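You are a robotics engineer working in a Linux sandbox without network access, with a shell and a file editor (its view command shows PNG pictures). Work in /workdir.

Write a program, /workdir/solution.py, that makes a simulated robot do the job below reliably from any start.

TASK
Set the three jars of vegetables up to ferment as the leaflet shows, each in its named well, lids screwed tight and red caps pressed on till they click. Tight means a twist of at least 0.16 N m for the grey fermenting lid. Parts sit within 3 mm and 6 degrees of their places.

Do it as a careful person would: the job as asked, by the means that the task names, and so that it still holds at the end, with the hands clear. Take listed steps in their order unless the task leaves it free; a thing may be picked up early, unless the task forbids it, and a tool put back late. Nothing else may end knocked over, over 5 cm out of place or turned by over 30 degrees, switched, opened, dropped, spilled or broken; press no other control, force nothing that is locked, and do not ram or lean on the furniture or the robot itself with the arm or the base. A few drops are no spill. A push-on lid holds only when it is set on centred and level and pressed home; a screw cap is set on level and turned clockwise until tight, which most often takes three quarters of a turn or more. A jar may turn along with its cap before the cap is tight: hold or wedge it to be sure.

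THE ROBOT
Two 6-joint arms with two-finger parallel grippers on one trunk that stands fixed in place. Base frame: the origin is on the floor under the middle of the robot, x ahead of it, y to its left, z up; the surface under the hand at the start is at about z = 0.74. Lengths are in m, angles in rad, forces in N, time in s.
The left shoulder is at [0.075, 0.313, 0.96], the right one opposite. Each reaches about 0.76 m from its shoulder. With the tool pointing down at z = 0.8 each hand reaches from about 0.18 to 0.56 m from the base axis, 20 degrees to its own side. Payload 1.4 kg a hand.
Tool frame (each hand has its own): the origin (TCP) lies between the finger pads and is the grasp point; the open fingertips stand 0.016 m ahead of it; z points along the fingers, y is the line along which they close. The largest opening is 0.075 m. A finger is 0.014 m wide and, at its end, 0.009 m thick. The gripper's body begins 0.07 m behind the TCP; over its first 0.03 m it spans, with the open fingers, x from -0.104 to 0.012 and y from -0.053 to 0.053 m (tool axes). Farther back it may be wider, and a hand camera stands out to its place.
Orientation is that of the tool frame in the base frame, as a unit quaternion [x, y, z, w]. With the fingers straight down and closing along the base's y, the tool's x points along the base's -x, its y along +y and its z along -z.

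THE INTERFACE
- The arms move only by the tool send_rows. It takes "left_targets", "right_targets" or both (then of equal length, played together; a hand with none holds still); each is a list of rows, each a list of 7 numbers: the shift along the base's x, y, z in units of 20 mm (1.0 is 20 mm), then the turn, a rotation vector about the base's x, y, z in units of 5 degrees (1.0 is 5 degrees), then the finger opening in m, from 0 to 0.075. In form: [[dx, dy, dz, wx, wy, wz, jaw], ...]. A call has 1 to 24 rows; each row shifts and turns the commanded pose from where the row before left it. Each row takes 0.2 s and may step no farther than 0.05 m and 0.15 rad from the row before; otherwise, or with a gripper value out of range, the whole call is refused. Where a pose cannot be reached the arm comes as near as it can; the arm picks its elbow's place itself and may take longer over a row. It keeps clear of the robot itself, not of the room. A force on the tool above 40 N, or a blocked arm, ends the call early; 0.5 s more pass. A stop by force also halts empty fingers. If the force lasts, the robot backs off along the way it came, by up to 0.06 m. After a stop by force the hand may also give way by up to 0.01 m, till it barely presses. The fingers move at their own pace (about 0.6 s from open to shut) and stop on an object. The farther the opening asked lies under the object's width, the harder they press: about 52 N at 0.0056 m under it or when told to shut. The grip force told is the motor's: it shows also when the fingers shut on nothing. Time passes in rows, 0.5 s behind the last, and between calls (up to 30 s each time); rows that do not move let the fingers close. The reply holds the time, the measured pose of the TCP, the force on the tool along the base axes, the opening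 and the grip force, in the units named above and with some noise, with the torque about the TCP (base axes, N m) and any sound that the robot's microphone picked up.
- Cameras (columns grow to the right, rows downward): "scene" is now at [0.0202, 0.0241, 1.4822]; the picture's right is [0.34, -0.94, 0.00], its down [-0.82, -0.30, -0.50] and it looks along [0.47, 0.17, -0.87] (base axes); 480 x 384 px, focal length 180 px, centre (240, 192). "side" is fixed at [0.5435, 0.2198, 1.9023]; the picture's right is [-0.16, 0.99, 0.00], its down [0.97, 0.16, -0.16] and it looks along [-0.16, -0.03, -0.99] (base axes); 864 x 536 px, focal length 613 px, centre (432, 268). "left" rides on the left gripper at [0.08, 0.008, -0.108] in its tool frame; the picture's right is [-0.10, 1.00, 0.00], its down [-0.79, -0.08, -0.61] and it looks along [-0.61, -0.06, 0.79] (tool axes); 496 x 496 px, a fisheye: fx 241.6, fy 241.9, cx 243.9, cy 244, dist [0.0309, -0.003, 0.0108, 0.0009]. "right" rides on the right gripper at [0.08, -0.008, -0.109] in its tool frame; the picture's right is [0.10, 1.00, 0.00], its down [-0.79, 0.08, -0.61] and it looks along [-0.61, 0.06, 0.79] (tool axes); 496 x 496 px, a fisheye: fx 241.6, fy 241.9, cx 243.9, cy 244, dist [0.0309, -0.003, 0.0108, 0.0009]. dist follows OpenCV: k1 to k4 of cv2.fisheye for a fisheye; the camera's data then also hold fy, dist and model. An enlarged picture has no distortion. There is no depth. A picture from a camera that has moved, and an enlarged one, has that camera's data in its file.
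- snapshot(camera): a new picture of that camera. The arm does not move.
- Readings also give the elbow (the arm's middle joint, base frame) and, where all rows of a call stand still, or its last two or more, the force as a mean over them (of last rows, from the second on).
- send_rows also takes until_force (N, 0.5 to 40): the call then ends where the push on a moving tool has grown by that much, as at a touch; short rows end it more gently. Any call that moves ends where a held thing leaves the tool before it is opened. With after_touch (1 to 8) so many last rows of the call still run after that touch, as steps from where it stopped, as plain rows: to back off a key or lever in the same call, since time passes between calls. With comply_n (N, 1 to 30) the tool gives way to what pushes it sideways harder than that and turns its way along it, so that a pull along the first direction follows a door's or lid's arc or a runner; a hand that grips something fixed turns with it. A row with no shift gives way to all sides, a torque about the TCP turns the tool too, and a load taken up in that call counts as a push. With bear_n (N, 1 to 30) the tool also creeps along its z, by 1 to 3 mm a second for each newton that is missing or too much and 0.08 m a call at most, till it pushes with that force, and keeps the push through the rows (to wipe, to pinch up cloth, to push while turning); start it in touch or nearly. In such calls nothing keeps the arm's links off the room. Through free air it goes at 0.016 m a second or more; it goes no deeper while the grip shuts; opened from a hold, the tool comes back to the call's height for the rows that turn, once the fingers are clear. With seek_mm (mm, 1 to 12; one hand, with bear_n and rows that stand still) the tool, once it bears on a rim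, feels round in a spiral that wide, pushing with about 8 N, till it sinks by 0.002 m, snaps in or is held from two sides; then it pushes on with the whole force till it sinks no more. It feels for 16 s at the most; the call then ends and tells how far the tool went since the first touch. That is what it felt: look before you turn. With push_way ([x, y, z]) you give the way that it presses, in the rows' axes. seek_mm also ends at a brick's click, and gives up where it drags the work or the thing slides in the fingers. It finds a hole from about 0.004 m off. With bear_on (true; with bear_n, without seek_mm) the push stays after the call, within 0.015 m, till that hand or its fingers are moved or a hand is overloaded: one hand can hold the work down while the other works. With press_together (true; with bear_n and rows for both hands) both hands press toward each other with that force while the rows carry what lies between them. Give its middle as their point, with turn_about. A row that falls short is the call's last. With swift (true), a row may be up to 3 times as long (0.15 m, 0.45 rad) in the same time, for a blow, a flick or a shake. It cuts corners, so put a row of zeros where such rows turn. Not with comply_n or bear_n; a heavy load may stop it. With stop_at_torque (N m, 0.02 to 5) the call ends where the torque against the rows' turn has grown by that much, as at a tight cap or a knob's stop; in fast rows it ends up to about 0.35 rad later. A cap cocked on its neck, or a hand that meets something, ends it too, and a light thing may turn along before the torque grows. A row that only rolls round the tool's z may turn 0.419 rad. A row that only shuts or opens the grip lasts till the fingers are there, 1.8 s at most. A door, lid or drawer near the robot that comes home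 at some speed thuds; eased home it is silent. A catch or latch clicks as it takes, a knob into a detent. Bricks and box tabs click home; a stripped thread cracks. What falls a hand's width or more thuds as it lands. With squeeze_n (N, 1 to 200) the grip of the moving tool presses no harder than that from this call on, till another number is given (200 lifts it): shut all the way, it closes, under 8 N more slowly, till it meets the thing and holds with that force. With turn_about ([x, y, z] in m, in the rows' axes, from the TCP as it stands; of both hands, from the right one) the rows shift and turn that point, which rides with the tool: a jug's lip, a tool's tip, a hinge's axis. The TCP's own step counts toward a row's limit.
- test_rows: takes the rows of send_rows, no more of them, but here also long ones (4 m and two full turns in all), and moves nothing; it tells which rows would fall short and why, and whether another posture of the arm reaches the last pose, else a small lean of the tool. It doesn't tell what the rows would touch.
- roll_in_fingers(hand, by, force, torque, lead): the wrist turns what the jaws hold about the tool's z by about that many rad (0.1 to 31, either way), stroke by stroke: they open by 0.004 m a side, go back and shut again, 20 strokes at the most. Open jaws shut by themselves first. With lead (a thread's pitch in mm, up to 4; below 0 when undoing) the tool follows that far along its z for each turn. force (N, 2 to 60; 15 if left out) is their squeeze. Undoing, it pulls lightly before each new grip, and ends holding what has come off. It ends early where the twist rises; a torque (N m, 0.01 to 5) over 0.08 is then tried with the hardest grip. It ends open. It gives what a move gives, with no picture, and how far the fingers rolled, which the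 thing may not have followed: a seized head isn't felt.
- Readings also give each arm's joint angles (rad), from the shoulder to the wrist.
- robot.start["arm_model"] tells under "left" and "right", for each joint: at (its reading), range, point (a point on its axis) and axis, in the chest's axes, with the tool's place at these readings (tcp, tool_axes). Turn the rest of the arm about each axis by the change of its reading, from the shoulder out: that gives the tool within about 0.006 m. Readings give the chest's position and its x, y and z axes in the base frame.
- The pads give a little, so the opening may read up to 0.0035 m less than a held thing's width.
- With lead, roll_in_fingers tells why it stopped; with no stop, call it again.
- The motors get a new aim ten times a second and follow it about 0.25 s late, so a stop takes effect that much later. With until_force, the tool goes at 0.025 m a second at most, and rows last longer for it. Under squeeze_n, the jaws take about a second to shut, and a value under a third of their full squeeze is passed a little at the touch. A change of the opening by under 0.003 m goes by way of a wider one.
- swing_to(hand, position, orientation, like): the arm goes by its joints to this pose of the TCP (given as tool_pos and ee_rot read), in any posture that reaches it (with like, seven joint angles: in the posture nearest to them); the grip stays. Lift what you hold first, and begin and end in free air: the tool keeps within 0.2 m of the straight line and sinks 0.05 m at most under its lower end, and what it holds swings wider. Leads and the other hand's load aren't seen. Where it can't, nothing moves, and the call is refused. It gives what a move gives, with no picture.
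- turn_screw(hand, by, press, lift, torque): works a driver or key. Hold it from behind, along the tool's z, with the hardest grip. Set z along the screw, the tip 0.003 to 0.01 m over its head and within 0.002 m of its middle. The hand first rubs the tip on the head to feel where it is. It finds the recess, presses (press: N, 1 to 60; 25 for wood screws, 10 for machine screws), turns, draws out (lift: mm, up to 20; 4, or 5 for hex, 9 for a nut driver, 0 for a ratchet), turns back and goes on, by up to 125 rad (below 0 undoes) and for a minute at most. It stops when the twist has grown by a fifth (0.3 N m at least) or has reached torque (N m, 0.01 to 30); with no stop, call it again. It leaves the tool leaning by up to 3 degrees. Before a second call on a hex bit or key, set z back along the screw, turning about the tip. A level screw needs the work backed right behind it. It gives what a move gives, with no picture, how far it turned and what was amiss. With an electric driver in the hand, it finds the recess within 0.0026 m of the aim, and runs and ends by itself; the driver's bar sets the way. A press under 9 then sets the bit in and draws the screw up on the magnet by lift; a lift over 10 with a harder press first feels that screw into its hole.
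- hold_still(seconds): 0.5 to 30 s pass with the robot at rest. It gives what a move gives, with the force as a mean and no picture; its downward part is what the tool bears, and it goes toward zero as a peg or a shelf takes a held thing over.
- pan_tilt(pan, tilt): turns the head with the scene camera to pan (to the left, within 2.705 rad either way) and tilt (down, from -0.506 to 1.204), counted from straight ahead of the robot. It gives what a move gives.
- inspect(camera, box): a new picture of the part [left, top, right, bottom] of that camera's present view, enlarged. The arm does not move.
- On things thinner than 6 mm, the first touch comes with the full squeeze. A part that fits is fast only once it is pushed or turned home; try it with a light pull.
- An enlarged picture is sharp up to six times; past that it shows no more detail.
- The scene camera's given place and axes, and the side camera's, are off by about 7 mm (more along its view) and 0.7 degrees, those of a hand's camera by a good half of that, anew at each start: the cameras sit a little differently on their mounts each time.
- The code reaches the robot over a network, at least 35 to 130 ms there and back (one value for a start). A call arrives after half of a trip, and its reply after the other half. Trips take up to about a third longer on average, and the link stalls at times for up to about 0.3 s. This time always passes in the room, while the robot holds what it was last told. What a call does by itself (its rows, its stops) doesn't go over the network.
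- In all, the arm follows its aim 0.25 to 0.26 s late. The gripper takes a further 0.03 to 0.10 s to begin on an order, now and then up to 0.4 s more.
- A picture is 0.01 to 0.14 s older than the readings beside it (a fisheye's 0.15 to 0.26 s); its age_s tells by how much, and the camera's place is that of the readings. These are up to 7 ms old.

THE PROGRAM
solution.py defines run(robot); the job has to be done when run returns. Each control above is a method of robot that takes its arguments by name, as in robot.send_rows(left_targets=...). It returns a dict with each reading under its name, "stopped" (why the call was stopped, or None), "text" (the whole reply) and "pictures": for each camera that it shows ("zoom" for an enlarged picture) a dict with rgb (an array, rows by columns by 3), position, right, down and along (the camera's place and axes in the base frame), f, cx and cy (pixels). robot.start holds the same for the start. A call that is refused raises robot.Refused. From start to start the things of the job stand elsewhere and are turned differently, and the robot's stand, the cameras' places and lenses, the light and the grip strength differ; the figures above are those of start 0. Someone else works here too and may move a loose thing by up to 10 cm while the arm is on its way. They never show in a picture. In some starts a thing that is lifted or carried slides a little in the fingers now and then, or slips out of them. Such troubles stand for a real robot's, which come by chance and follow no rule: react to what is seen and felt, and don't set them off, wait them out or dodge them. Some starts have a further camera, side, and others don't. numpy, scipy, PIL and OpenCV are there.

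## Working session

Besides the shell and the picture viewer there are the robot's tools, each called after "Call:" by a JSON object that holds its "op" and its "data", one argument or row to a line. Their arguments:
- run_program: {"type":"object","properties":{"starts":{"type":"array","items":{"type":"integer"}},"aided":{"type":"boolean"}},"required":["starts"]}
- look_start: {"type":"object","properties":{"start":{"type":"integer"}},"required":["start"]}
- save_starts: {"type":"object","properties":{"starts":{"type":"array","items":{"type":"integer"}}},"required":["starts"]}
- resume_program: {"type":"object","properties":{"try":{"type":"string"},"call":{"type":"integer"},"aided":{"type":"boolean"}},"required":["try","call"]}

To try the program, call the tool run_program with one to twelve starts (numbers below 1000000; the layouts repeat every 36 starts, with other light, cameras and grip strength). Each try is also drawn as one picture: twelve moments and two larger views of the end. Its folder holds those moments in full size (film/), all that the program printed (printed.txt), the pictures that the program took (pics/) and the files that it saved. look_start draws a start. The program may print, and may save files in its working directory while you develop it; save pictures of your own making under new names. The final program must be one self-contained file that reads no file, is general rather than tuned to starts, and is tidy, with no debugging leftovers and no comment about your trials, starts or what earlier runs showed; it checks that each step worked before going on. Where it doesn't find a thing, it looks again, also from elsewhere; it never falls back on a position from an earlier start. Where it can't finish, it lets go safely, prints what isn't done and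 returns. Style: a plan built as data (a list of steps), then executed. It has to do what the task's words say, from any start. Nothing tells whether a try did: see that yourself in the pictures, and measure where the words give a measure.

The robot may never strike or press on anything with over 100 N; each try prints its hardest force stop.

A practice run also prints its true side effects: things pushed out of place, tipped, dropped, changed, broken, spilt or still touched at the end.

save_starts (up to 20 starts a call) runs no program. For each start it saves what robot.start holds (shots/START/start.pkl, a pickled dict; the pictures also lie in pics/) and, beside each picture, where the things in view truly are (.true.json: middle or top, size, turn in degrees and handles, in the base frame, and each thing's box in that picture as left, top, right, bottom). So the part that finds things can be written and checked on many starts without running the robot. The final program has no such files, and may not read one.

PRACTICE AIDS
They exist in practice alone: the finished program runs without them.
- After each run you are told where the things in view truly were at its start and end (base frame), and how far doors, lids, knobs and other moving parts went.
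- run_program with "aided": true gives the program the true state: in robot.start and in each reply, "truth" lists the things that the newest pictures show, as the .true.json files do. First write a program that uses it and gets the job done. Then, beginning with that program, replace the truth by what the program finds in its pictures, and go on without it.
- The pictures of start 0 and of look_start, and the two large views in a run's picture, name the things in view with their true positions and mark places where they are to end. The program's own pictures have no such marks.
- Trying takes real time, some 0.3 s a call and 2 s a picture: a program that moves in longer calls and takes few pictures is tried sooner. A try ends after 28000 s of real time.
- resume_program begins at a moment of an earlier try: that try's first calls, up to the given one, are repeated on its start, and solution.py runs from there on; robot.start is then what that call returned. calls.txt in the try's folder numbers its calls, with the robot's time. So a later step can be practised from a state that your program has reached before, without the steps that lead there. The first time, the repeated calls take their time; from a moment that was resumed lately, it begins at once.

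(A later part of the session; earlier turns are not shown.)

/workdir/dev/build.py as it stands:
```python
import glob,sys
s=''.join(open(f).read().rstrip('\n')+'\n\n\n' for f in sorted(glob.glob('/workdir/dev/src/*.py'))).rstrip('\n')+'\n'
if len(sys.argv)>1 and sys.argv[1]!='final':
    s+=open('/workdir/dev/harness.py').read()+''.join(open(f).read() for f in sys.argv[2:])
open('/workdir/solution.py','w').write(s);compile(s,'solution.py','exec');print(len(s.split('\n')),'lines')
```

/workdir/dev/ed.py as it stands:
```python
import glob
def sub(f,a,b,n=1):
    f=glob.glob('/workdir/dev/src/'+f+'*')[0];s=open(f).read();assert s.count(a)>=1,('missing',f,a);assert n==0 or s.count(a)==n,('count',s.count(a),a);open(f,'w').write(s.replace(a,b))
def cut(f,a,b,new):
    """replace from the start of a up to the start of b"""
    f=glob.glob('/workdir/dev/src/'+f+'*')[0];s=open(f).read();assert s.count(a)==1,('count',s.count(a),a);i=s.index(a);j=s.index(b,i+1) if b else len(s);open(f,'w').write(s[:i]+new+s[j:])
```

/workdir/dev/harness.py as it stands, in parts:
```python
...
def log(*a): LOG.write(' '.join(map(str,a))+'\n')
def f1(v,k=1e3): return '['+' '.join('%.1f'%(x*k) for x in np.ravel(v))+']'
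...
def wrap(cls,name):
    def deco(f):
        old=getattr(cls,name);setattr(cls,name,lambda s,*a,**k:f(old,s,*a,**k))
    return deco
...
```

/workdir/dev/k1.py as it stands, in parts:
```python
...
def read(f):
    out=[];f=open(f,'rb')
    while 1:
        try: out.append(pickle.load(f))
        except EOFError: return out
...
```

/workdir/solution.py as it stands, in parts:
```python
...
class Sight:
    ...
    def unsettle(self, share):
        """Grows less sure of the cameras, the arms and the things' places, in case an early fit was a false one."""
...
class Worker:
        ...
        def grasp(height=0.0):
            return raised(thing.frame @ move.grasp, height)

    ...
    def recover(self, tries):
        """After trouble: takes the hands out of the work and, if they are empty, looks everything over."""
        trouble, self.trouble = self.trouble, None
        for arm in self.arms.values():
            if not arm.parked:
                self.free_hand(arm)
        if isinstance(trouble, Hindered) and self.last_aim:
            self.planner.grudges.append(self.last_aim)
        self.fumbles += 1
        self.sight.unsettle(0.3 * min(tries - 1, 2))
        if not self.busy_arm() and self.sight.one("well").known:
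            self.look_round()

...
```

```bash
cd /workdir/dev; cat src/60_planner.py; grep -n "def unsettle" -A22 src/40_sight.py; grep -n "def gauge_head" -A30 src/40_sight.py
```

```text
# ---------------------------------------------------------------------------- planning

# Balls (x, y, z, radius) in mm that fill out a finger, and the rest of the hand with its camera.
FINGER_BALLS = ((3, 3.5, 12.5, 3.5), (-3, 3.5, 12.5, 3.5), (2.5, 4, 3, 4), (-6, 4, 3, 4), (-14, 4, 3, 4), (2, 4.5, -9, 4.5),
                (-11, 4.5, -9, 4.5), (-24, 4.5, -9, 4.5), (0, 7, -22, 7), (-19, 7, -22, 7), (-39, 6, -22, 6), (-3, 10, -36, 10),
                (-25, 10, -36, 10), (-47, 9, -36, 9), (-68, 7, -36, 7), (-7, 15, -52, 15), (-35, 15, -52, 15),
                (-64, 14, -54, 14), (-93, 12, -56, 12))
HAND_BALLS = (*((x, y, -74, 18) for x in (-88, -60, -32, -5) for y in (-38, -13, 13, 38)), (-44, 0, -110, 31), (-44, 0, -140, 31),
              (-44, 0, -175, 36), (5, 0, -122, 14), (30, 0, -122, 12), (55, 0, -122, 12), (83, 0, -123, 18))


def hand_balls(opening):
    """Centres and radii of the balls that fill out a hand, in its tool frame."""
    fingers, rest = np.array(FINGER_BALLS), np.array(HAND_BALLS) * MM
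    centres = np.r_[on_finger(fingers[:, :3], opening, 1), on_finger(fingers[:, :3], opening, -1), rest[:, :3]]
    return centres, np.r_[np.tile(fingers[:, 3] * MM, 2), rest[:, 3]]


def room_from_robot(side, points):
    """Distance from points to the shelf that carries the arms and to the foot of this arm."""
    x, y, z = np.moveaxis(points, -1, 0)
    shelf = np.stack([x - 0.172, abs(y) - 0.44, abs(z - 0.849) - 0.019], -1)
    foot = np.stack([np.hypot(x - ARM_FOOT[side][0], y - ARM_FOOT[side][1]) - 0.068, abs(z - 0.96) - 0.1], -1)
    return np.minimum(*(norm(over.clip(0), axis=-1) + over.max(-1).clip(None, 0) for over in (shelf, foot)))


@dataclass(frozen=True)
class Part:
    """How one kind of part is held and where it goes; heights are in the frame of what it goes onto."""
    kind: str
    onto: str
    width: float       # between the fingers
    grasp: float       # height of the grasp point on the part
    mouth: float       # where its foot first meets what it goes onto
    release: float     # where its foot is when it is pressed or let go
    seat: float        # where its foot ends up
    leeway: float      # how freely the hand may lean while it fits the part
    press: float       # force that seats it; none if it is let go just over its place
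    wider: float       # how far the fingers open to let it go
    play: tuple        # how closely it then sits: across and up in mm, tilt in degrees
    short: float = 0   # how far the grasp point stays short of the part's axis
    low: bool = False  # whether it is held by its foot, for the other hand to take it over
    drags: bool = False     # whether it is not held at all, but drawn along under the shut fingertips
    rolls: tuple = (0,)     # degrees by which the hand may lie on its side, where it reaches farther

    @property
    def opening(self):
        return 0.0 if self.drags else min(self.width + (0.013 if self.low else 0.02), WIDE_OPEN)

    @property
    def hover(self):
        """How far over its grasp the open hand is clear of the part."""
        return np.clip(SHAPES[self.kind].height - self.grasp, 0.016, 0.031) + 0.024

    def held_at(self, heading, tilt):
        """The tool's pose in the frame of the part that it holds."""
        return spin(heading) @ pose([-self.short, 0, self.grasp], pointing(0.0, tilt)) @ pose(-GRASP_POINT)


PARTS = {part.kind: part for part in (
    Part("jar", "well", 0.0573, 0.074, 0.0177, 0.0, 0.0, 40 * DEG, 4.0, 0.015, (1.2, 0.3, 0.2)),
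    Part("weight", "jar", 0.0137, 0.025, 0.105, 0.076, 0.072, 20 * DEG, 0.0, 0.005, (1.0, 1.0, 1.0)),
    Part("lid", "jar", 0.0594, 0.009, 0.105, 0.095, 0.092, 15 * DEG, 8.0, 0.015, (0.4, 1.0, 0.4)),
    Part("airlock", "lid", 0.0338, 0.054, 0.028, 0.015, 0.013, 18 * DEG, 15.0, 0.015, (0.5, 1.5, 1.0)),
    Part("float", "airlock", 0.021, 0.026, 0.068, 0.050, 0.025, 30 * DEG, 0.0, 0.008, (1.5, 1.0, 1.0)),
    Part("cap", "airlock", 0.0408, 0.0085, 0.068, 0.061, 0.059, 20 * DEG, 20.0, 0.015, (0.5, 1.5, 1.0)))}
# At the end of its reach, the arm takes a part high up and with the very tips, just to bring it nearer.
FAR_GRIPS = {kind: replace(PARTS[kind], short=0.005, **grip) for kind, grip in (
    ("jar", {"grasp": 0.078}), ("weight", {}), ("lid", {"width": 0.022, "grasp": 0.024}),
    ("airlock", {"grasp": 0.062}), ("float", {"rolls": (0, 20, -20, 32, -32, 44, -44)}), ("cap", {}))}
# Beyond that, it presses on a flat part this far short of its axis and this high, and draws it along.
DRAG_POINTS = {"weight": (0.013, 0.0113), "lid": (0.021, 0.0153), "cap": (0.011, 0.012)}
DRAG_PRESS = 3.0
LOW_GRIPS = {kind: replace(PARTS[kind], low=True, **grip) for kind, grip in (
    ("jar", {"grasp": 0.03}), ("weight", {"width": 0.041, "grasp": 0.005}), ("lid", {"grasp": 0.007}),
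    ("airlock", {"grasp": 0.028}), ("float", {"grasp": 0.007}), ("cap", {"grasp": 0.0035}))}
HAND = Shape(0.0, bodies=((45, -30, 17), (112, -215, -30)))
STANDOFF = 0.09        # from where a hand reaches for what the other one holds
THREAD_PITCH, TURN_STEP = 0.003, 0.09
TIGHT_TWIST = 0.3      # as read, with the wrist's own friction in it
WEDGING_PRESS = 30.0   # keeps a jar from turning with its lid
TILTS = np.arange(-60, 81, 5) * DEG
FAR_TILTS = np.arange(40, 81, 1.5) * DEG
LOW_TILTS = np.r_[-175:-69:7, 70:176:7] * DEG
BEST_TILT = 14 * DEG


def tilt_and_heading(tool):
    """What pointing() would need to give these tool axes."""
    return np.arctan2(-tool[2, 0], -tool[2, 2]), np.arctan2(-tool[0, 1], tool[1, 1])


def is_far(thing):
    return min(norm((thing.middle - foot)[:2]) for foot in ARM_FOOT.values()) > 0.67


@dataclass
class Move:
    """One carrying of a part: by which arm, held how, and to which pose on the table, if not home."""
    cost: float
    arm: Arm
    thing: Thing
    part: Part
    grasp: np.ndarray
    place: np.ndarray = None


class Planner:
    """Chooses grasps and ways that reach and keep clear of all that is known."""

    FAR = 0.06

    def __init__(self, sight):
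        self.sight, self.grudges = sight, []

    def obstacles(self, *but):
        return [(thing.shape, frame) for thing, frame in self.sight.placed()
                if thing not in but and thing.kind != "well" and not thing.in_hand()]

    def obstacles_later(self, thing):
        """What will stand in the way when it is a thing's turn."""
        kinds = list(PARTS)[:list(PARTS).index(thing.kind) + 1]
        obstacles = self.obstacles(thing, *(other for kind in kinds[:-1] for other in self.sight.all(kind)))
        for well in self.sight.all("well"):
            frames = {"well": well.frame}
            for kind in kinds:
                frames[kind] = raised(frames[PARTS[kind].onto], PARTS[kind].seat)
                obstacles.append((SHAPES[kind], frames[kind]))
        return obstacles

    def gaps(self, arm, joints, opening, obstacles, load=None):
        """The least room round hand, arm and load at each of these joints."""
        links, tool = arm.links_at(joints)
        balls, sizes = hand_balls(opening)
        load = np.zeros((0, 3)) if load is None else load
        centres = np.r_[balls, load]
        _, axes, told_tool = chain(arm.side, joints)
        from_robot = room_from_robot(arm.side, carry(told_tool, centres))
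        motor = links[:, 4] + 0.06 * axes[:, 4]
        forearm = np.linspace(links[:, 3], links[:, 2], 7, axis=1)
        centres = np.concatenate([carry(tool, centres), motor[:, None], forearm], 1)
        radii = np.r_[sizes, np.zeros(len(load)), np.full(8, 0.037)]
        at_tips = np.r_[balls[:, 2] > 0, np.zeros(len(load) + 8)]
        far_edge = self.sight.table[np.argsort(self.sight.table[:, 0])[2:]]
        wall = np.interp(centres[..., 1], *far_edge[np.argsort(far_edge[:, 1])].T[::-1]) + 0.01 - centres[..., 0]
        room = (np.minimum(centres[..., 2] - TABLE_Z + 0.008 * at_tips, wall) - radii).clip(None, self.FAR)
        room[:, :-8] = np.minimum(room[:, :-8], from_robot - radii[:-8])
        for shape, frame in obstacles:
            hull = carry(frame, hull_of(shape))
            low, high = hull.min(0) - self.FAR, hull.max(0) + self.FAR
            near = (centres[..., 2] < high[2]) & (abs(centres[..., 0] - (low[0] + high[0]) / 2) < (high[0] - low[0]) / 2) \
                & (abs(centres[..., 1] - (low[1] + high[1]) / 2) < (high[1] - low[1]) / 2)
            distance = shape_distance(shape, carry(inverse(frame), centres[near])) - radii[np.nonzero(near)[1]]
            room[near] = np.minimum(room[near], distance)
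        return room.min(1)

    def costs(self, arm, tools, heights, opening, obstacles, fold=0.0, press=0.0):
        """What it costs to have the tool at these poses and these heights over them; inf where it can't.

        An arm whose elbow folds by less than fold is unsteady.
        """
        joints = arm.joints_for(raised(tools[..., None, :, :], heights))
        room = joint_room(joints).min(-1)
        cost = 6 * (0.15 - room).clip(0) + 0.12 * abs(joints[..., 0, 4:]).sum(-1)
        cost += 10 * (fold + FOREARM_BEND - joints[..., 0, 2]).clip(0) ** 2
        if press:
            cost += 6 * (0.03 - joint_room(joints[..., 0, :] + arm.straining(joints[..., 0, :], press))).clip(0)
        for side, tool in self.grudges:
            apart = norm((tools - tool)[..., :3, :] * [[1.3, 1.3, 1.3, 30], [1.3, 1.3, 1.3, 30], [1.3, 1.3, 1.3, 0]], axis=(-2, -1))
            cost += 2.0 * np.exp(-apart ** 2) * (side == arm.side)
        cost[room < 0] = np.inf
        able = np.isfinite(cost)
        if able.any():
            gap = self.gaps(arm, joints[able].reshape(-1, 6), opening, obstacles).reshape(-1, len(heights)).min(1)
            cost[able] += np.where(gap > 1.5 * MM, 1.5 * (1 - gap / 0.012).clip(0) ** 2, np.inf)
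        return cost

    def headings(self, arm, frame):
        """Headings round a part, in its frame, from which the fingers close about level."""
        if abs(frame[2, 2]) < 0.94:
            return np.arctan2(frame[2, 1], frame[2, 0]) + np.radians([0, 14, -14, 180, 194, 166])
        away = frame[:3, :3].T @ (frame[:3, 3] - ARM_FOOT[arm.side]) * frame[2, 2]
        return np.arctan2(away[1], away[0]) + np.radians([0, 7, -7, *range(15, 136, 15), *range(-15, -136, -15)])

    def grasps(self, arm, thing, frame, part=None, tilts=None, obstacles=None):
        """For each tilt, the cost and the grasp that are best to take a thing from this pose or leave it there."""
        part = part or PARTS[thing.kind]
        tilts = tilts if tilts is not None else FAR_TILTS if part.short else LOW_TILTS if part.low else TILTS
        grasps = part.held_at(self.headings(arm, frame)[:, None], tilts[:, None, None]) @ spin(np.radians(part.rolls))
        grasps, heights = grasps.reshape(len(tilts), -1, 4, 4), np.linspace(0, part.hover, 3)
        cost = self.costs(arm, frame @ grasps, heights, part.opening, obstacles or self.obstacles(thing), 0.65)
        cost += 2 * abs((frame @ grasps)[..., 2, 1])
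        best = np.arange(len(tilts)), cost.argmin(1)
        leans = np.arcsin(np.clip(-(frame @ grasps[best])[:, 2, 0], -1, 1))
        return cost[best] + ((leans - BEST_TILT) / (70 * DEG)) ** 2, grasps[best]

    def fittings(self, arm, thing, base, tilts=TILTS):
        """For each tilt, the cost and the grasp that are best to fit a part onto its base."""
        part = PARTS[thing.kind]
        grasps = part.held_at(self.headings(arm, base.frame)[None], tilts[:, None])
        low = max(part.release, part.mouth - part.grasp + 0.014)
        heights = np.array([low, (low + part.mouth) / 2 + 0.012, part.mouth + 0.025])
        opening = min(part.width + 0.012, WIDE_OPEN)
        cost = self.costs(arm, base.frame @ grasps, heights, opening, self.obstacles(thing), 1.0, part.press)
        best = np.arange(len(tilts)), cost.argmin(1)
        return cost[best] + ((tilts - BEST_TILT) / part.leeway) ** 2, grasps[best]

    def ease(self, arm, joints, lid):
        """How far a hand on a lid is from a joint's end, a stretched elbow or a neighbour; it is steady above zero."""
        room = np.minimum(joint_room(joints), joint_room(joints + arm.straining(joints, WEDGING_PRESS)) + 0.03)
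        gaps = self.gaps(arm, joints, WIDE_OPEN, self.obstacles(lid))
        return np.min([3 * (room - 0.08), joints[:, 2] - FOREARM_BEND - 0.65, 100 * (gaps - 0.003)], 0)

    def stroke(self, arm, lid):
        """The grasp from which the hand can turn a lid the farthest clockwise, and the least ease on that way."""
        away = lid.frame[:3, 3] - ARM_FOOT[arm.side]
        headings = np.arctan2(away[1], away[0]) - span(100 * DEG, 10 * DEG)
        tilts = np.radians([8, 14, 20, 26, 32, 38, 44])
        grasps = PARTS["lid"].held_at(headings[None], tilts[:, None])
        ease = self.ease(arm, arm.joints_for(pose(lid.frame[:3, 3]) @ grasps).reshape(-1, 6), lid).reshape(len(tilts), -1)
        level = min(max(ease[:, first:first + 7].min(1).max() for first in range(len(headings) - 6)), 0.0)
        if level < -0.35:
            raise Trouble("there is no room to turn the lid")
        widths = np.stack([(ease[:, first:] >= level).cumprod(1).sum(1) for first in range(len(headings))], 1)
        merit = widths * (1 - abs(tilts[:, None] - BEST_TILT))
        return grasps.reshape(-1, 4, 4)[merit.argmax()], level

    def free_spots(self, thing, taker, giver, obstacles, tilt=0.0):
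        """Free spots of the table, those first that the taker and the giver, leaning so, reach most easily."""
        spots = self.sight.table_points(0.015, 0.05)
        away = [(spots - ARM_FOOT[arm.side]) * [1, 1, 0] for arm in (taker, giver)]
        before = spots - 0.15 * unit(away[1]) + (0.08 * np.cos(tilt) - 0.03) * UP
        room, camera_room = np.min([shape_distance(shape, carry(inverse(frame), np.r_[spots + 0.01 * UP, before]))
                                    for shape, frame in obstacles], 0).reshape(2, -1)
        room -= thing.shape.bodies[-1][0] * MM
        cost = 25 * (0.07 - room).clip(0) + 6 * (abs(norm(away[0], axis=1) - 0.41) - 0.07).clip(0)
        cost += 3 * (abs(norm(away[1], axis=1) - 0.4 - 0.15 * tilt) - 0.08).clip(0)
        cost += 60 * (0.035 - camera_room).clip(0) * (tilt > 0.7)
        cost += 10 * (0.28 - spots[:, 0]).clip(0) + 0.5 * norm(spots - thing.middle, axis=1)
        chosen = []
        for index in np.argsort(cost):
            if room[index] > 0.022 and len(chosen) < 8 and all(norm(spots[index] - spot) > 0.05 for spot in chosen):
                chosen.append(spots[index])
        return chosen

    def relays(self, giver, thing, part, picks, taker, onward=0.0, later=()):
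        """Moves that take a thing, with these costs and grasps, to spots where the taker can get it."""
        tilt = tilt_and_heading(picks[1][picks[0].argmin()])[0]
        for spot in self.free_spots(thing, taker, giver, self.obstacles(thing) + list(later), tilt):
            again = (self.grasps(taker, thing, pose(spot), obstacles=later)[0] + onward).min()
            there = picks[0] + self.grasps(giver, thing, pose(spot), part)[0]
            yield Move(there.min() + again, giver, thing, part, picks[1][there.argmin()], pose(spot))

    @staticmethod
    def takeovers(holding, part):
        """Grasps that take a part from a hand that holds it so, and what their closeness to that hand costs."""
        usual = PARTS[part.kind]
        grasps = usual.held_at(*grid(np.arange(0, 360, 30) * DEG, np.array([0, 15, 30]) * DEG).T)
        (held, radii), (coming, _) = hand_balls(part.opening), hand_balls(usual.opening)
        coming = carry(raised(grasps[:, None], np.array([0, 0.012, 0.03])), coming)
        gaps = (norm(coming[..., None, :] - carry(holding, held), axis=-1) - radii - radii[:, None]).min((1, 2, 3))
        return np.where(gaps > 2 * MM, 3 * (1 - gaps / 0.012).clip(0) ** 2, np.inf), grasps

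    def meeting(self, giver, taker):
        """A pose in the air for the part that the giver holds, and the grasp with which the taker gets it there."""
        holding, obstacles = inverse(giver.held.frame) @ giver.frame, self.obstacles()
        closeness, grasps = self.takeovers(holding, giver.part)
        toward = np.sign(ARM_FOOT[taker.side][1]) * np.radians([60, 90, 120, 150])
        heading, tilt, twirl = grid(toward, np.radians([30, 60, 90, 120]), np.arange(0, 360, 30) * DEG).T
        axes = spin(heading) @ pose(axes=turn(tilt[:, None] * [0, 1, 0])) @ spin(twirl)
        frames = (pose(grid([0.3, 0.38], [-0.1, 0, 0.1], [0.94, 1.0, 1.07]))[:, None] @ axes).reshape(-1, 4, 4)
        giving = joint_room(giver.joints_for(frames @ holding))
        frames, giving = frames[giving > 0.1], giving[giving > 0.1]
        ways = raised(grasps[:, None], np.array([0, STANDOFF]))
        room = np.minimum(joint_room(taker.joints_for(frames[:, None, None] @ ways)).min(-1), giving[:, None])
        which, way = np.unravel_index(np.argsort(closeness - 3 * room, axis=None)[:400], room.shape)
        cost = closeness[way] + self.costs(giver, frames[which] @ holding, np.array([-0.03, 0]), giver.part.opening, obstacles, 0.8)
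        cost += self.costs(taker, frames[which, None] @ ways[way], np.array([-0.03, 0]), WIDE_OPEN, obstacles, 0.8).mean(1)
        if not np.isfinite(cost).any():
            raise Trouble(f"the hands cannot meet round the {giver.held.kind}")
        return frames[which[cost.argmin()]], grasps[way[cost.argmin()]]

    def rescue(self, arm, thing):
        """The move that takes a fallen part up by its foot, for the other hand to take it over."""
        part = LOW_GRIPS[thing.kind]
        cost, grasps = self.grasps(arm, thing, thing.frame, part)
        cost += [self.takeovers(grasp, part)[0].min() if np.isfinite(able) else 0 for able, grasp in zip(cost, grasps)]
        return Move(cost.min() + 3, arm, thing, part, grasps[cost.argmin()])

    def drag(self, arm, thing):
        """The move that draws a flat or fallen thing nearer under the shut fingertips of a hand that lies on its side."""
        frame, obstacles, hull = thing.frame, self.obstacles(thing), carry(thing.frame, hull_of(thing.shape))
        short, height = DRAG_POINTS[thing.kind] if lean(frame) < 1 else (0.0, np.ptp(hull[:, 2]))
        outward = spin(np.arctan2(*(thing.middle - ARM_FOOT[arm.side])[1::-1]))
        touch = np.r_[thing.middle[:2], hull[:, 2].min()] + carry(outward, np.array([-short, 0, height + 0.005]))
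        heading, tilt, roll = grid(np.arange(-32, 33, 8), np.arange(46, 79, 2), [-90, -75, -60, -45, 45, 60, 75, 90]).T * DEG
        tools = pose(touch) @ outward @ pose(axes=pointing(heading, tilt)) @ spin(roll) @ pose(-GRASP_POINT)
        cost = self.costs(arm, tools, np.array([0, 0.015, 0.03]), 0.0, obstacles, 0.8)
        tools, cost = tools[np.argsort(cost)[:30]], np.sort(cost)[:30]
        length, angle = grid([0.025, 0.05, 0.075, 0.1], np.arange(-50, 51, 25) * DEG).T
        ways = carry(outward, -length[:, None] * np.c_[np.cos(angle), np.sin(angle), 0 * angle])
        swept = hull + np.linspace(ways / 4, ways, 4, axis=1)[:, :, None]
        room = np.min([shape_distance(shape, carry(inverse(at), swept)).min(2) for shape, at in obstacles], 0)
        ends = np.where(room.min(1) > 0.004, 40 * (0.035 - room[:, -1]).clip(0) + abs(angle), np.inf)
        ends += 30 * (norm((thing.middle + ways - ARM_FOOT[arm.side])[:, :2], axis=1) - 0.63).clip(0)
        cost = cost + ends[:, None] + self.costs(arm, pose(ways)[:, None] @ tools, np.array([0, 0.03]), 0.0, obstacles)
        way, tool = np.unravel_index(cost.argmin(), cost.shape)
        part = replace(PARTS[thing.kind], grasp=thing.shape.height, drags=True)
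        return Move(cost.min() + 4, arm, thing, part, inverse(frame) @ tools[tool], pose(ways[way]) @ frame)

    def drags(self, things):
        """The moves that draw those of these things nearer which are far from both arms."""
        return [self.drag(arm, thing) for thing in things for arm in self.sight.arms.values()
                if is_far(thing) and (lean(thing.frame) > 1 or thing.kind in DRAG_POINTS)]

    def picks(self, thing):
        """For each arm and each grip that may suit a thing: the costs and the grasps to take it."""
        found, part = {}, PARTS[thing.kind]
        for arm in self.sight.arms.values() if lean(thing.frame) < 1.75 else ():
            found[arm, thing, part] = self.grasps(arm, thing, thing.frame)
            if found[arm, thing, part][0].min() > 2.0 and lean(thing.frame) < 1:
                cost, grasps = self.grasps(arm, thing, thing.frame, FAR_GRIPS[part.kind])
                found[arm, thing, FAR_GRIPS[part.kind]] = cost + 0.7, grasps
        return found

    def best_move(self, things, base):
        """The easiest next move toward having one of these like things on the base."""
        arms, part = list(self.sight.arms.values()), PARTS[things[0].kind]
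        fits = {arm: self.fittings(arm, things[0], base) for arm in arms}
        taker = min(arms, key=lambda arm: fits[arm][0].min())
        if things[0].parent is base:
            cost, grasps = fits[taker]
            return Move(cost.min(), taker, things[0], part, grasps[cost.argmin()])
        picks = {way: pick for thing in things for way, pick in self.picks(thing).items()}
        moves = [self.rescue(arm, thing) for thing in things for arm in arms if lean(thing.frame) > 1]
        for (arm, thing, grip), (cost, grasps) in picks.items():
            if grip is part:
                both = cost + fits[arm][0]
                moves.append(Move(both.min(), arm, thing, part, grasps[both.argmin()]))
        onward = fits[taker][0] + 1.0 + 0.6 * (part.kind == "airlock")
        for way, pick in sorted(picks.items(), key=lambda entry: entry[1][0].min()):
            if pick[0].min() + onward.min() < min(move.cost for move in moves):
                moves += self.relays(*way, pick, taker, onward)
        if min(move.cost for move in moves) > 5:
            moves += self.drags(things)
        return min(moves, key=lambda move: move.cost)

    def way_out(self, thing):
        """A move that takes a thing from where it is far off or the growing stacks would hem it in, if it needs one."""
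        arms, later = list(self.sight.arms.values()), self.obstacles_later(thing)
        places = pose(0.009 * np.array(ring(1, 0, 4))) @ thing.frame
        hemmed, place = max(((min(self.grasps(arm, thing, place, obstacles=later)[0].min() for arm in arms), place)
                             for place in places), key=lambda entry: entry[0])
        now = min(self.grasps(arm, thing, place)[0].min() for arm in arms)
        if hemmed < 1.6 or now + 0.8 >= hemmed and not is_far(thing):
            return None
        moves = [move for way, pick in self.picks(thing).items() if pick[0].min() < hemmed - 0.8
                 for move in self.relays(*way, pick, self.sight.arms["left"], later=later)]
        if min((move.cost for move in moves), default=np.inf) > 5:
            moves += self.drags([thing])
        return min((move for move in moves if move.cost < hemmed), key=lambda move: move.cost, default=None)

    def viewpoint(self, point, arms):
        """One of these arms and a pose of its tool from which the hand's camera looks down on a point of the table."""
        best = np.inf, None, None
        for arm in arms:
            tilts = np.radians([15, 25, 5, 35, 45, -5, -15])
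            tools = pose(point, pointing(self.headings(arm, pose(point))[None], tilts[:, None])) @ pose(-0.2 * UP)
            cost = self.costs(arm, tools, np.array([-0.02, 0.0]), WIDE_OPEN, self.obstacles(), 0.5) + abs(tilts[:, None] - BEST_TILT)
            best = min(best, (cost.min(), arm, tools.reshape(-1, 4, 4)[cost.argmin()]), key=lambda choice: choice[0])
        return best[1:]

    def route(self, arm, goal, tolerance=0.016):
        """Corners of a way to these joints that keeps clear, rising and drawing in as needed."""
        obstacles, opening, load = self.obstacles(), max(arm.opening, arm.jaw), None
        for other in self.sight.arms.values():
            if other is not arm and not other.parked:
                obstacles += [(HAND, other.frame)] + ([(other.held.shape, other.held.frame)] if other.held else [])
        if arm.held:
            load = carry(inverse(arm.frame) @ arm.held.frame, hull_of(arm.held.shape))
        ends = np.array([arm.joints, goal])
        end_gaps = self.gaps(arm, ends, opening, obstacles, load)
        end_tools = arm.links_at(ends)[1]
        wanted = 0.022 + (0.0 if arm.side in self.sight.aimed else 0.03)

        def lack(start, end):
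            joints = np.linspace(start, end, int(abs(end - start).max() / 0.035) + 3)
            tools = arm.links_at(joints)[1]
            gone = norm(tools[:, None, :3, 3] - end_tools[:, :3, 3], axis=2)
            need = np.minimum((end_gaps - 0.002 + 0.2 * gone).min(1), wanted)
            spill = 0.0
            if arm.held and arm.held.kind == "jar":
                seat = inverse(arm.frame) @ arm.held.frame
                spill = 0.1 * (lean(tools @ seat).max() - lean(end_tools @ seat).max() - 0.2)
            return max((need - self.gaps(arm, joints, opening, obstacles, load)).max(), spill, 0.0)

        def lifts(end, tool):
            inward = unit((ARM_FOOT[arm.side] - tool[:3, 3]) * [1, 1, 0])
            steps = grid([0.03, 0.06, 0.1, 0.14, 0.19], [0, 0.05, 0.1, 0.17]) @ np.array([UP, inward])
            joints = arm.joints_for(pose(steps) @ tool)
            able = joint_room(joints) > 0.02
            return [(0.0, 0.0, end)] + [(lack(end, lift), norm(step), lift) for lift, step in zip(joints[able], steps[able])]

        pairs = itertools.product(*(lifts(end, tool) for end, tool in zip(ends, end_tools)))
        best = np.inf, None
        for up, down in sorted(pairs, key=lambda pair: 50 * max(pair[0][0], pair[1][0]) + pair[0][1] + pair[1][1]):
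            if max(up[0], down[0]) < best[0]:
                best = min(best, (max(up[0], down[0], lack(up[2], down[2])), [up[2], down[2], goal]), key=lambda way: way[0])
            if best[0] < 0.001:
                break
        if best[0] > tolerance:
            raise Hindered(f"the {arm.side} arm finds no clear way")
        return best[1]


419:    def unsettle(self, share):
420-        """Grows less sure of the cameras, the arms and the things' places, in case an early fit was a false one."""
421-        self.belief.loosen(self.head, share * self.HEAD_SPREAD)
422-        for arm in self.arms.values():
423-            self.belief.loosen(arm.offsets, np.full(6, share * 0.02))
424-            self.belief.loosen(arm.foot, share * arm.FOOT_SPREAD)
425-        for thing in self.things:
426-            if thing.known and not isinstance(thing.parent, Thing):
427-                self.belief.loosen(thing.part, share * thing.play)
428-
429-    def survey(self):
430-        """Checks all things with the head's camera and looks for the missing; the arms must be aside."""
431-        camera = self.take("scene").locate()[0]
432-        stand = self.one("stand")
433-        before = stand.frame
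434-
435-        def zoom(corners):
436-            return self.take("scene", self.box_round("scene", carry(inverse(camera), np.r_[corners, corners + 0.08 * UP]), 70))
437-
438-        whole = zoom(self.cells(1, 1)[0])
439-        for thing, there in self.observe(whole, [self.one(kind) for kind in self.FURNITURE]).items():
440-            thing.known = there is not False
441-        self.search([whole], self.FURNITURE)
412:    def gauge_head(self, look):
413-        """Learns from the stand's size in an enlarged picture how far along its view the head's camera sits."""
414-        stand = self.one("stand")
415-        self.belief.loosen(self.head, [0, 0, self.HEAD_SPREAD[2], 0, 0, 0])
416-        self.belief.loosen(stand.part, stand.play / 2)
417-        self.measure(look, stand, self.placed())
418-
419-    def unsettle(self, share):
420-        """Grows less sure of the cameras, the arms and the things' places, in case an early fit was a false one."""
421-        self.belief.loosen(self.head, share * self.HEAD_SPREAD)
422-        for arm in self.arms.values():
423-            self.belief.loosen(arm.offsets, np.full(6, share * 0.02))
424-            self.belief.loosen(arm.foot, share * arm.FOOT_SPREAD)
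425-        for thing in self.things:
426-            if thing.known and not isinstance(thing.parent, Thing):
427-                self.belief.loosen(thing.part, share * thing.play)
428-
429-    def survey(self):
430-        """Checks all things with the head's camera and looks for the missing; the arms must be aside."""
431-        camera = self.take("scene").locate()[0]
432-        stand = self.one("stand")
433-        before = stand.frame
434-
435-        def zoom(corners):
436-            return self.take("scene", self.box_round("scene", carry(inverse(camera), np.r_[corners, corners + 0.08 * UP]), 70))
437-
438-        whole = zoom(self.cells(1, 1)[0])
439-        for thing, there in self.observe(whole, [self.one(kind) for kind in self.FURNITURE]).items():
440-            thing.known = there is not False
441-        self.search([whole], self.FURNITURE)
442-        if not stand.known:
```

```bash
cd /workdir/dev; python - <<'E'
from ed import *
sub('70','self.sight.unsettle(0.3 * min(tries - 1, 2))','self.sight.unsettle(0.3 * np.clip(tries - 1, 0, 2))')
s=open('harness.py').read()
s+='''@wrap(Worker,'drag')
def _(old,s,m):
    z=m.grasp[:3,2];log(f'DRAG {m.thing.kind} {m.arm.side} at{f1(m.thing.middle)} cost {m.cost:.2f} way {f1((m.place-m.thing.frame)[:3,3])}');r=old(s,m);log('DRAGGED to',f1(m.thing.middle));return r
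'''
open('harness.py','w').write(s)
E
python build.py dev; cp ../solution.py code032.py; cat sm.py; cat sm2.py
```

```text
2579 lines
import sys,glob,re
for d in sorted(glob.glob(f'/workdir/runs/{sys.argv[1]}_start*'),key=lambda d:int(d.split('start')[1])):
    print('==',d.split('/')[-1]);step=''
    for l in open(d+'/log.txt'):
        l=l.rstrip()
        if l.startswith('STEP'): step=re.sub(r' for the| cpu.*','',l[5:])
        elif l.startswith('TROUBLE'): print('  ',step,'|',l[8:200])
        elif l.startswith('  LOSE') or 'SURVEY' in l and '[]' not in l: print('     ',l.strip())
        elif 'TEXT' in l and 'snap' not in l: print('     ',l.strip()[:160])
        elif l.startswith('PICK') and 'spot None' not in l and '-r' in sys.argv: print('     relay',l[5:120])
        elif l.startswith('END'):
            o=[]
            for p in l[4:].split(' | '):
                m=re.search(r'(\w+) est\[(\S+) (\S+) (\S+)\](?: true\[(\S+) (\S+) (\S+)\] t(\d+))?',p)
                if m:
                    e=(float(m[2])**2+float(m[3])**2)**.5;t=m[5] and (float(m[5])**2+float(m[6])**2)**.5
                    if e>2.0 or abs(float(m[4]))>1.5 or t and (t>2.3 or int(m[8])>2): o.append(m[0])
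            if o: print('   END',l.split()[1],' | '.join(o))
        elif l.startswith(('UNDONE','Traceback','WALL')): print('  ',l[:200])
import sys,glob,re
for d in sorted(glob.glob(f'/workdir/runs/{sys.argv[1]}_start{sys.argv[2] if len(sys.argv)>2 else "*"}'),key=lambda d:int(d.split('start')[1])):
    print('==',d.split('/')[-1]);seen=False;n=0
    for l in open(d+'/log.txt'):
        l=l.rstrip()
        m=re.match(r'  (?:look|drv) (\d+)',l)
        if m: n=m[1]
        if l.startswith('TOPPLED'): seen=True
        if not seen or 'toppled' in l or "thud" in l: continue
        if l.startswith(('TOPPLED','CANNOT','HANDED','UNDONE','Traceback','  RESTS','  FOUND','  LOSE','  MEET')): print(n,l.strip()[:150])
        elif l.startswith('PICK'): print(n,re.sub(r'short \S+ ','',l)[:110])
        elif l.startswith('TROUBLE'): print(n,re.sub(r"[' ]*(fit|fetch):\d+[', ]*",'',l)[:190])
        elif 'TEXT' in l and 'snap' not in l: print(n,l.strip()[:140])
```

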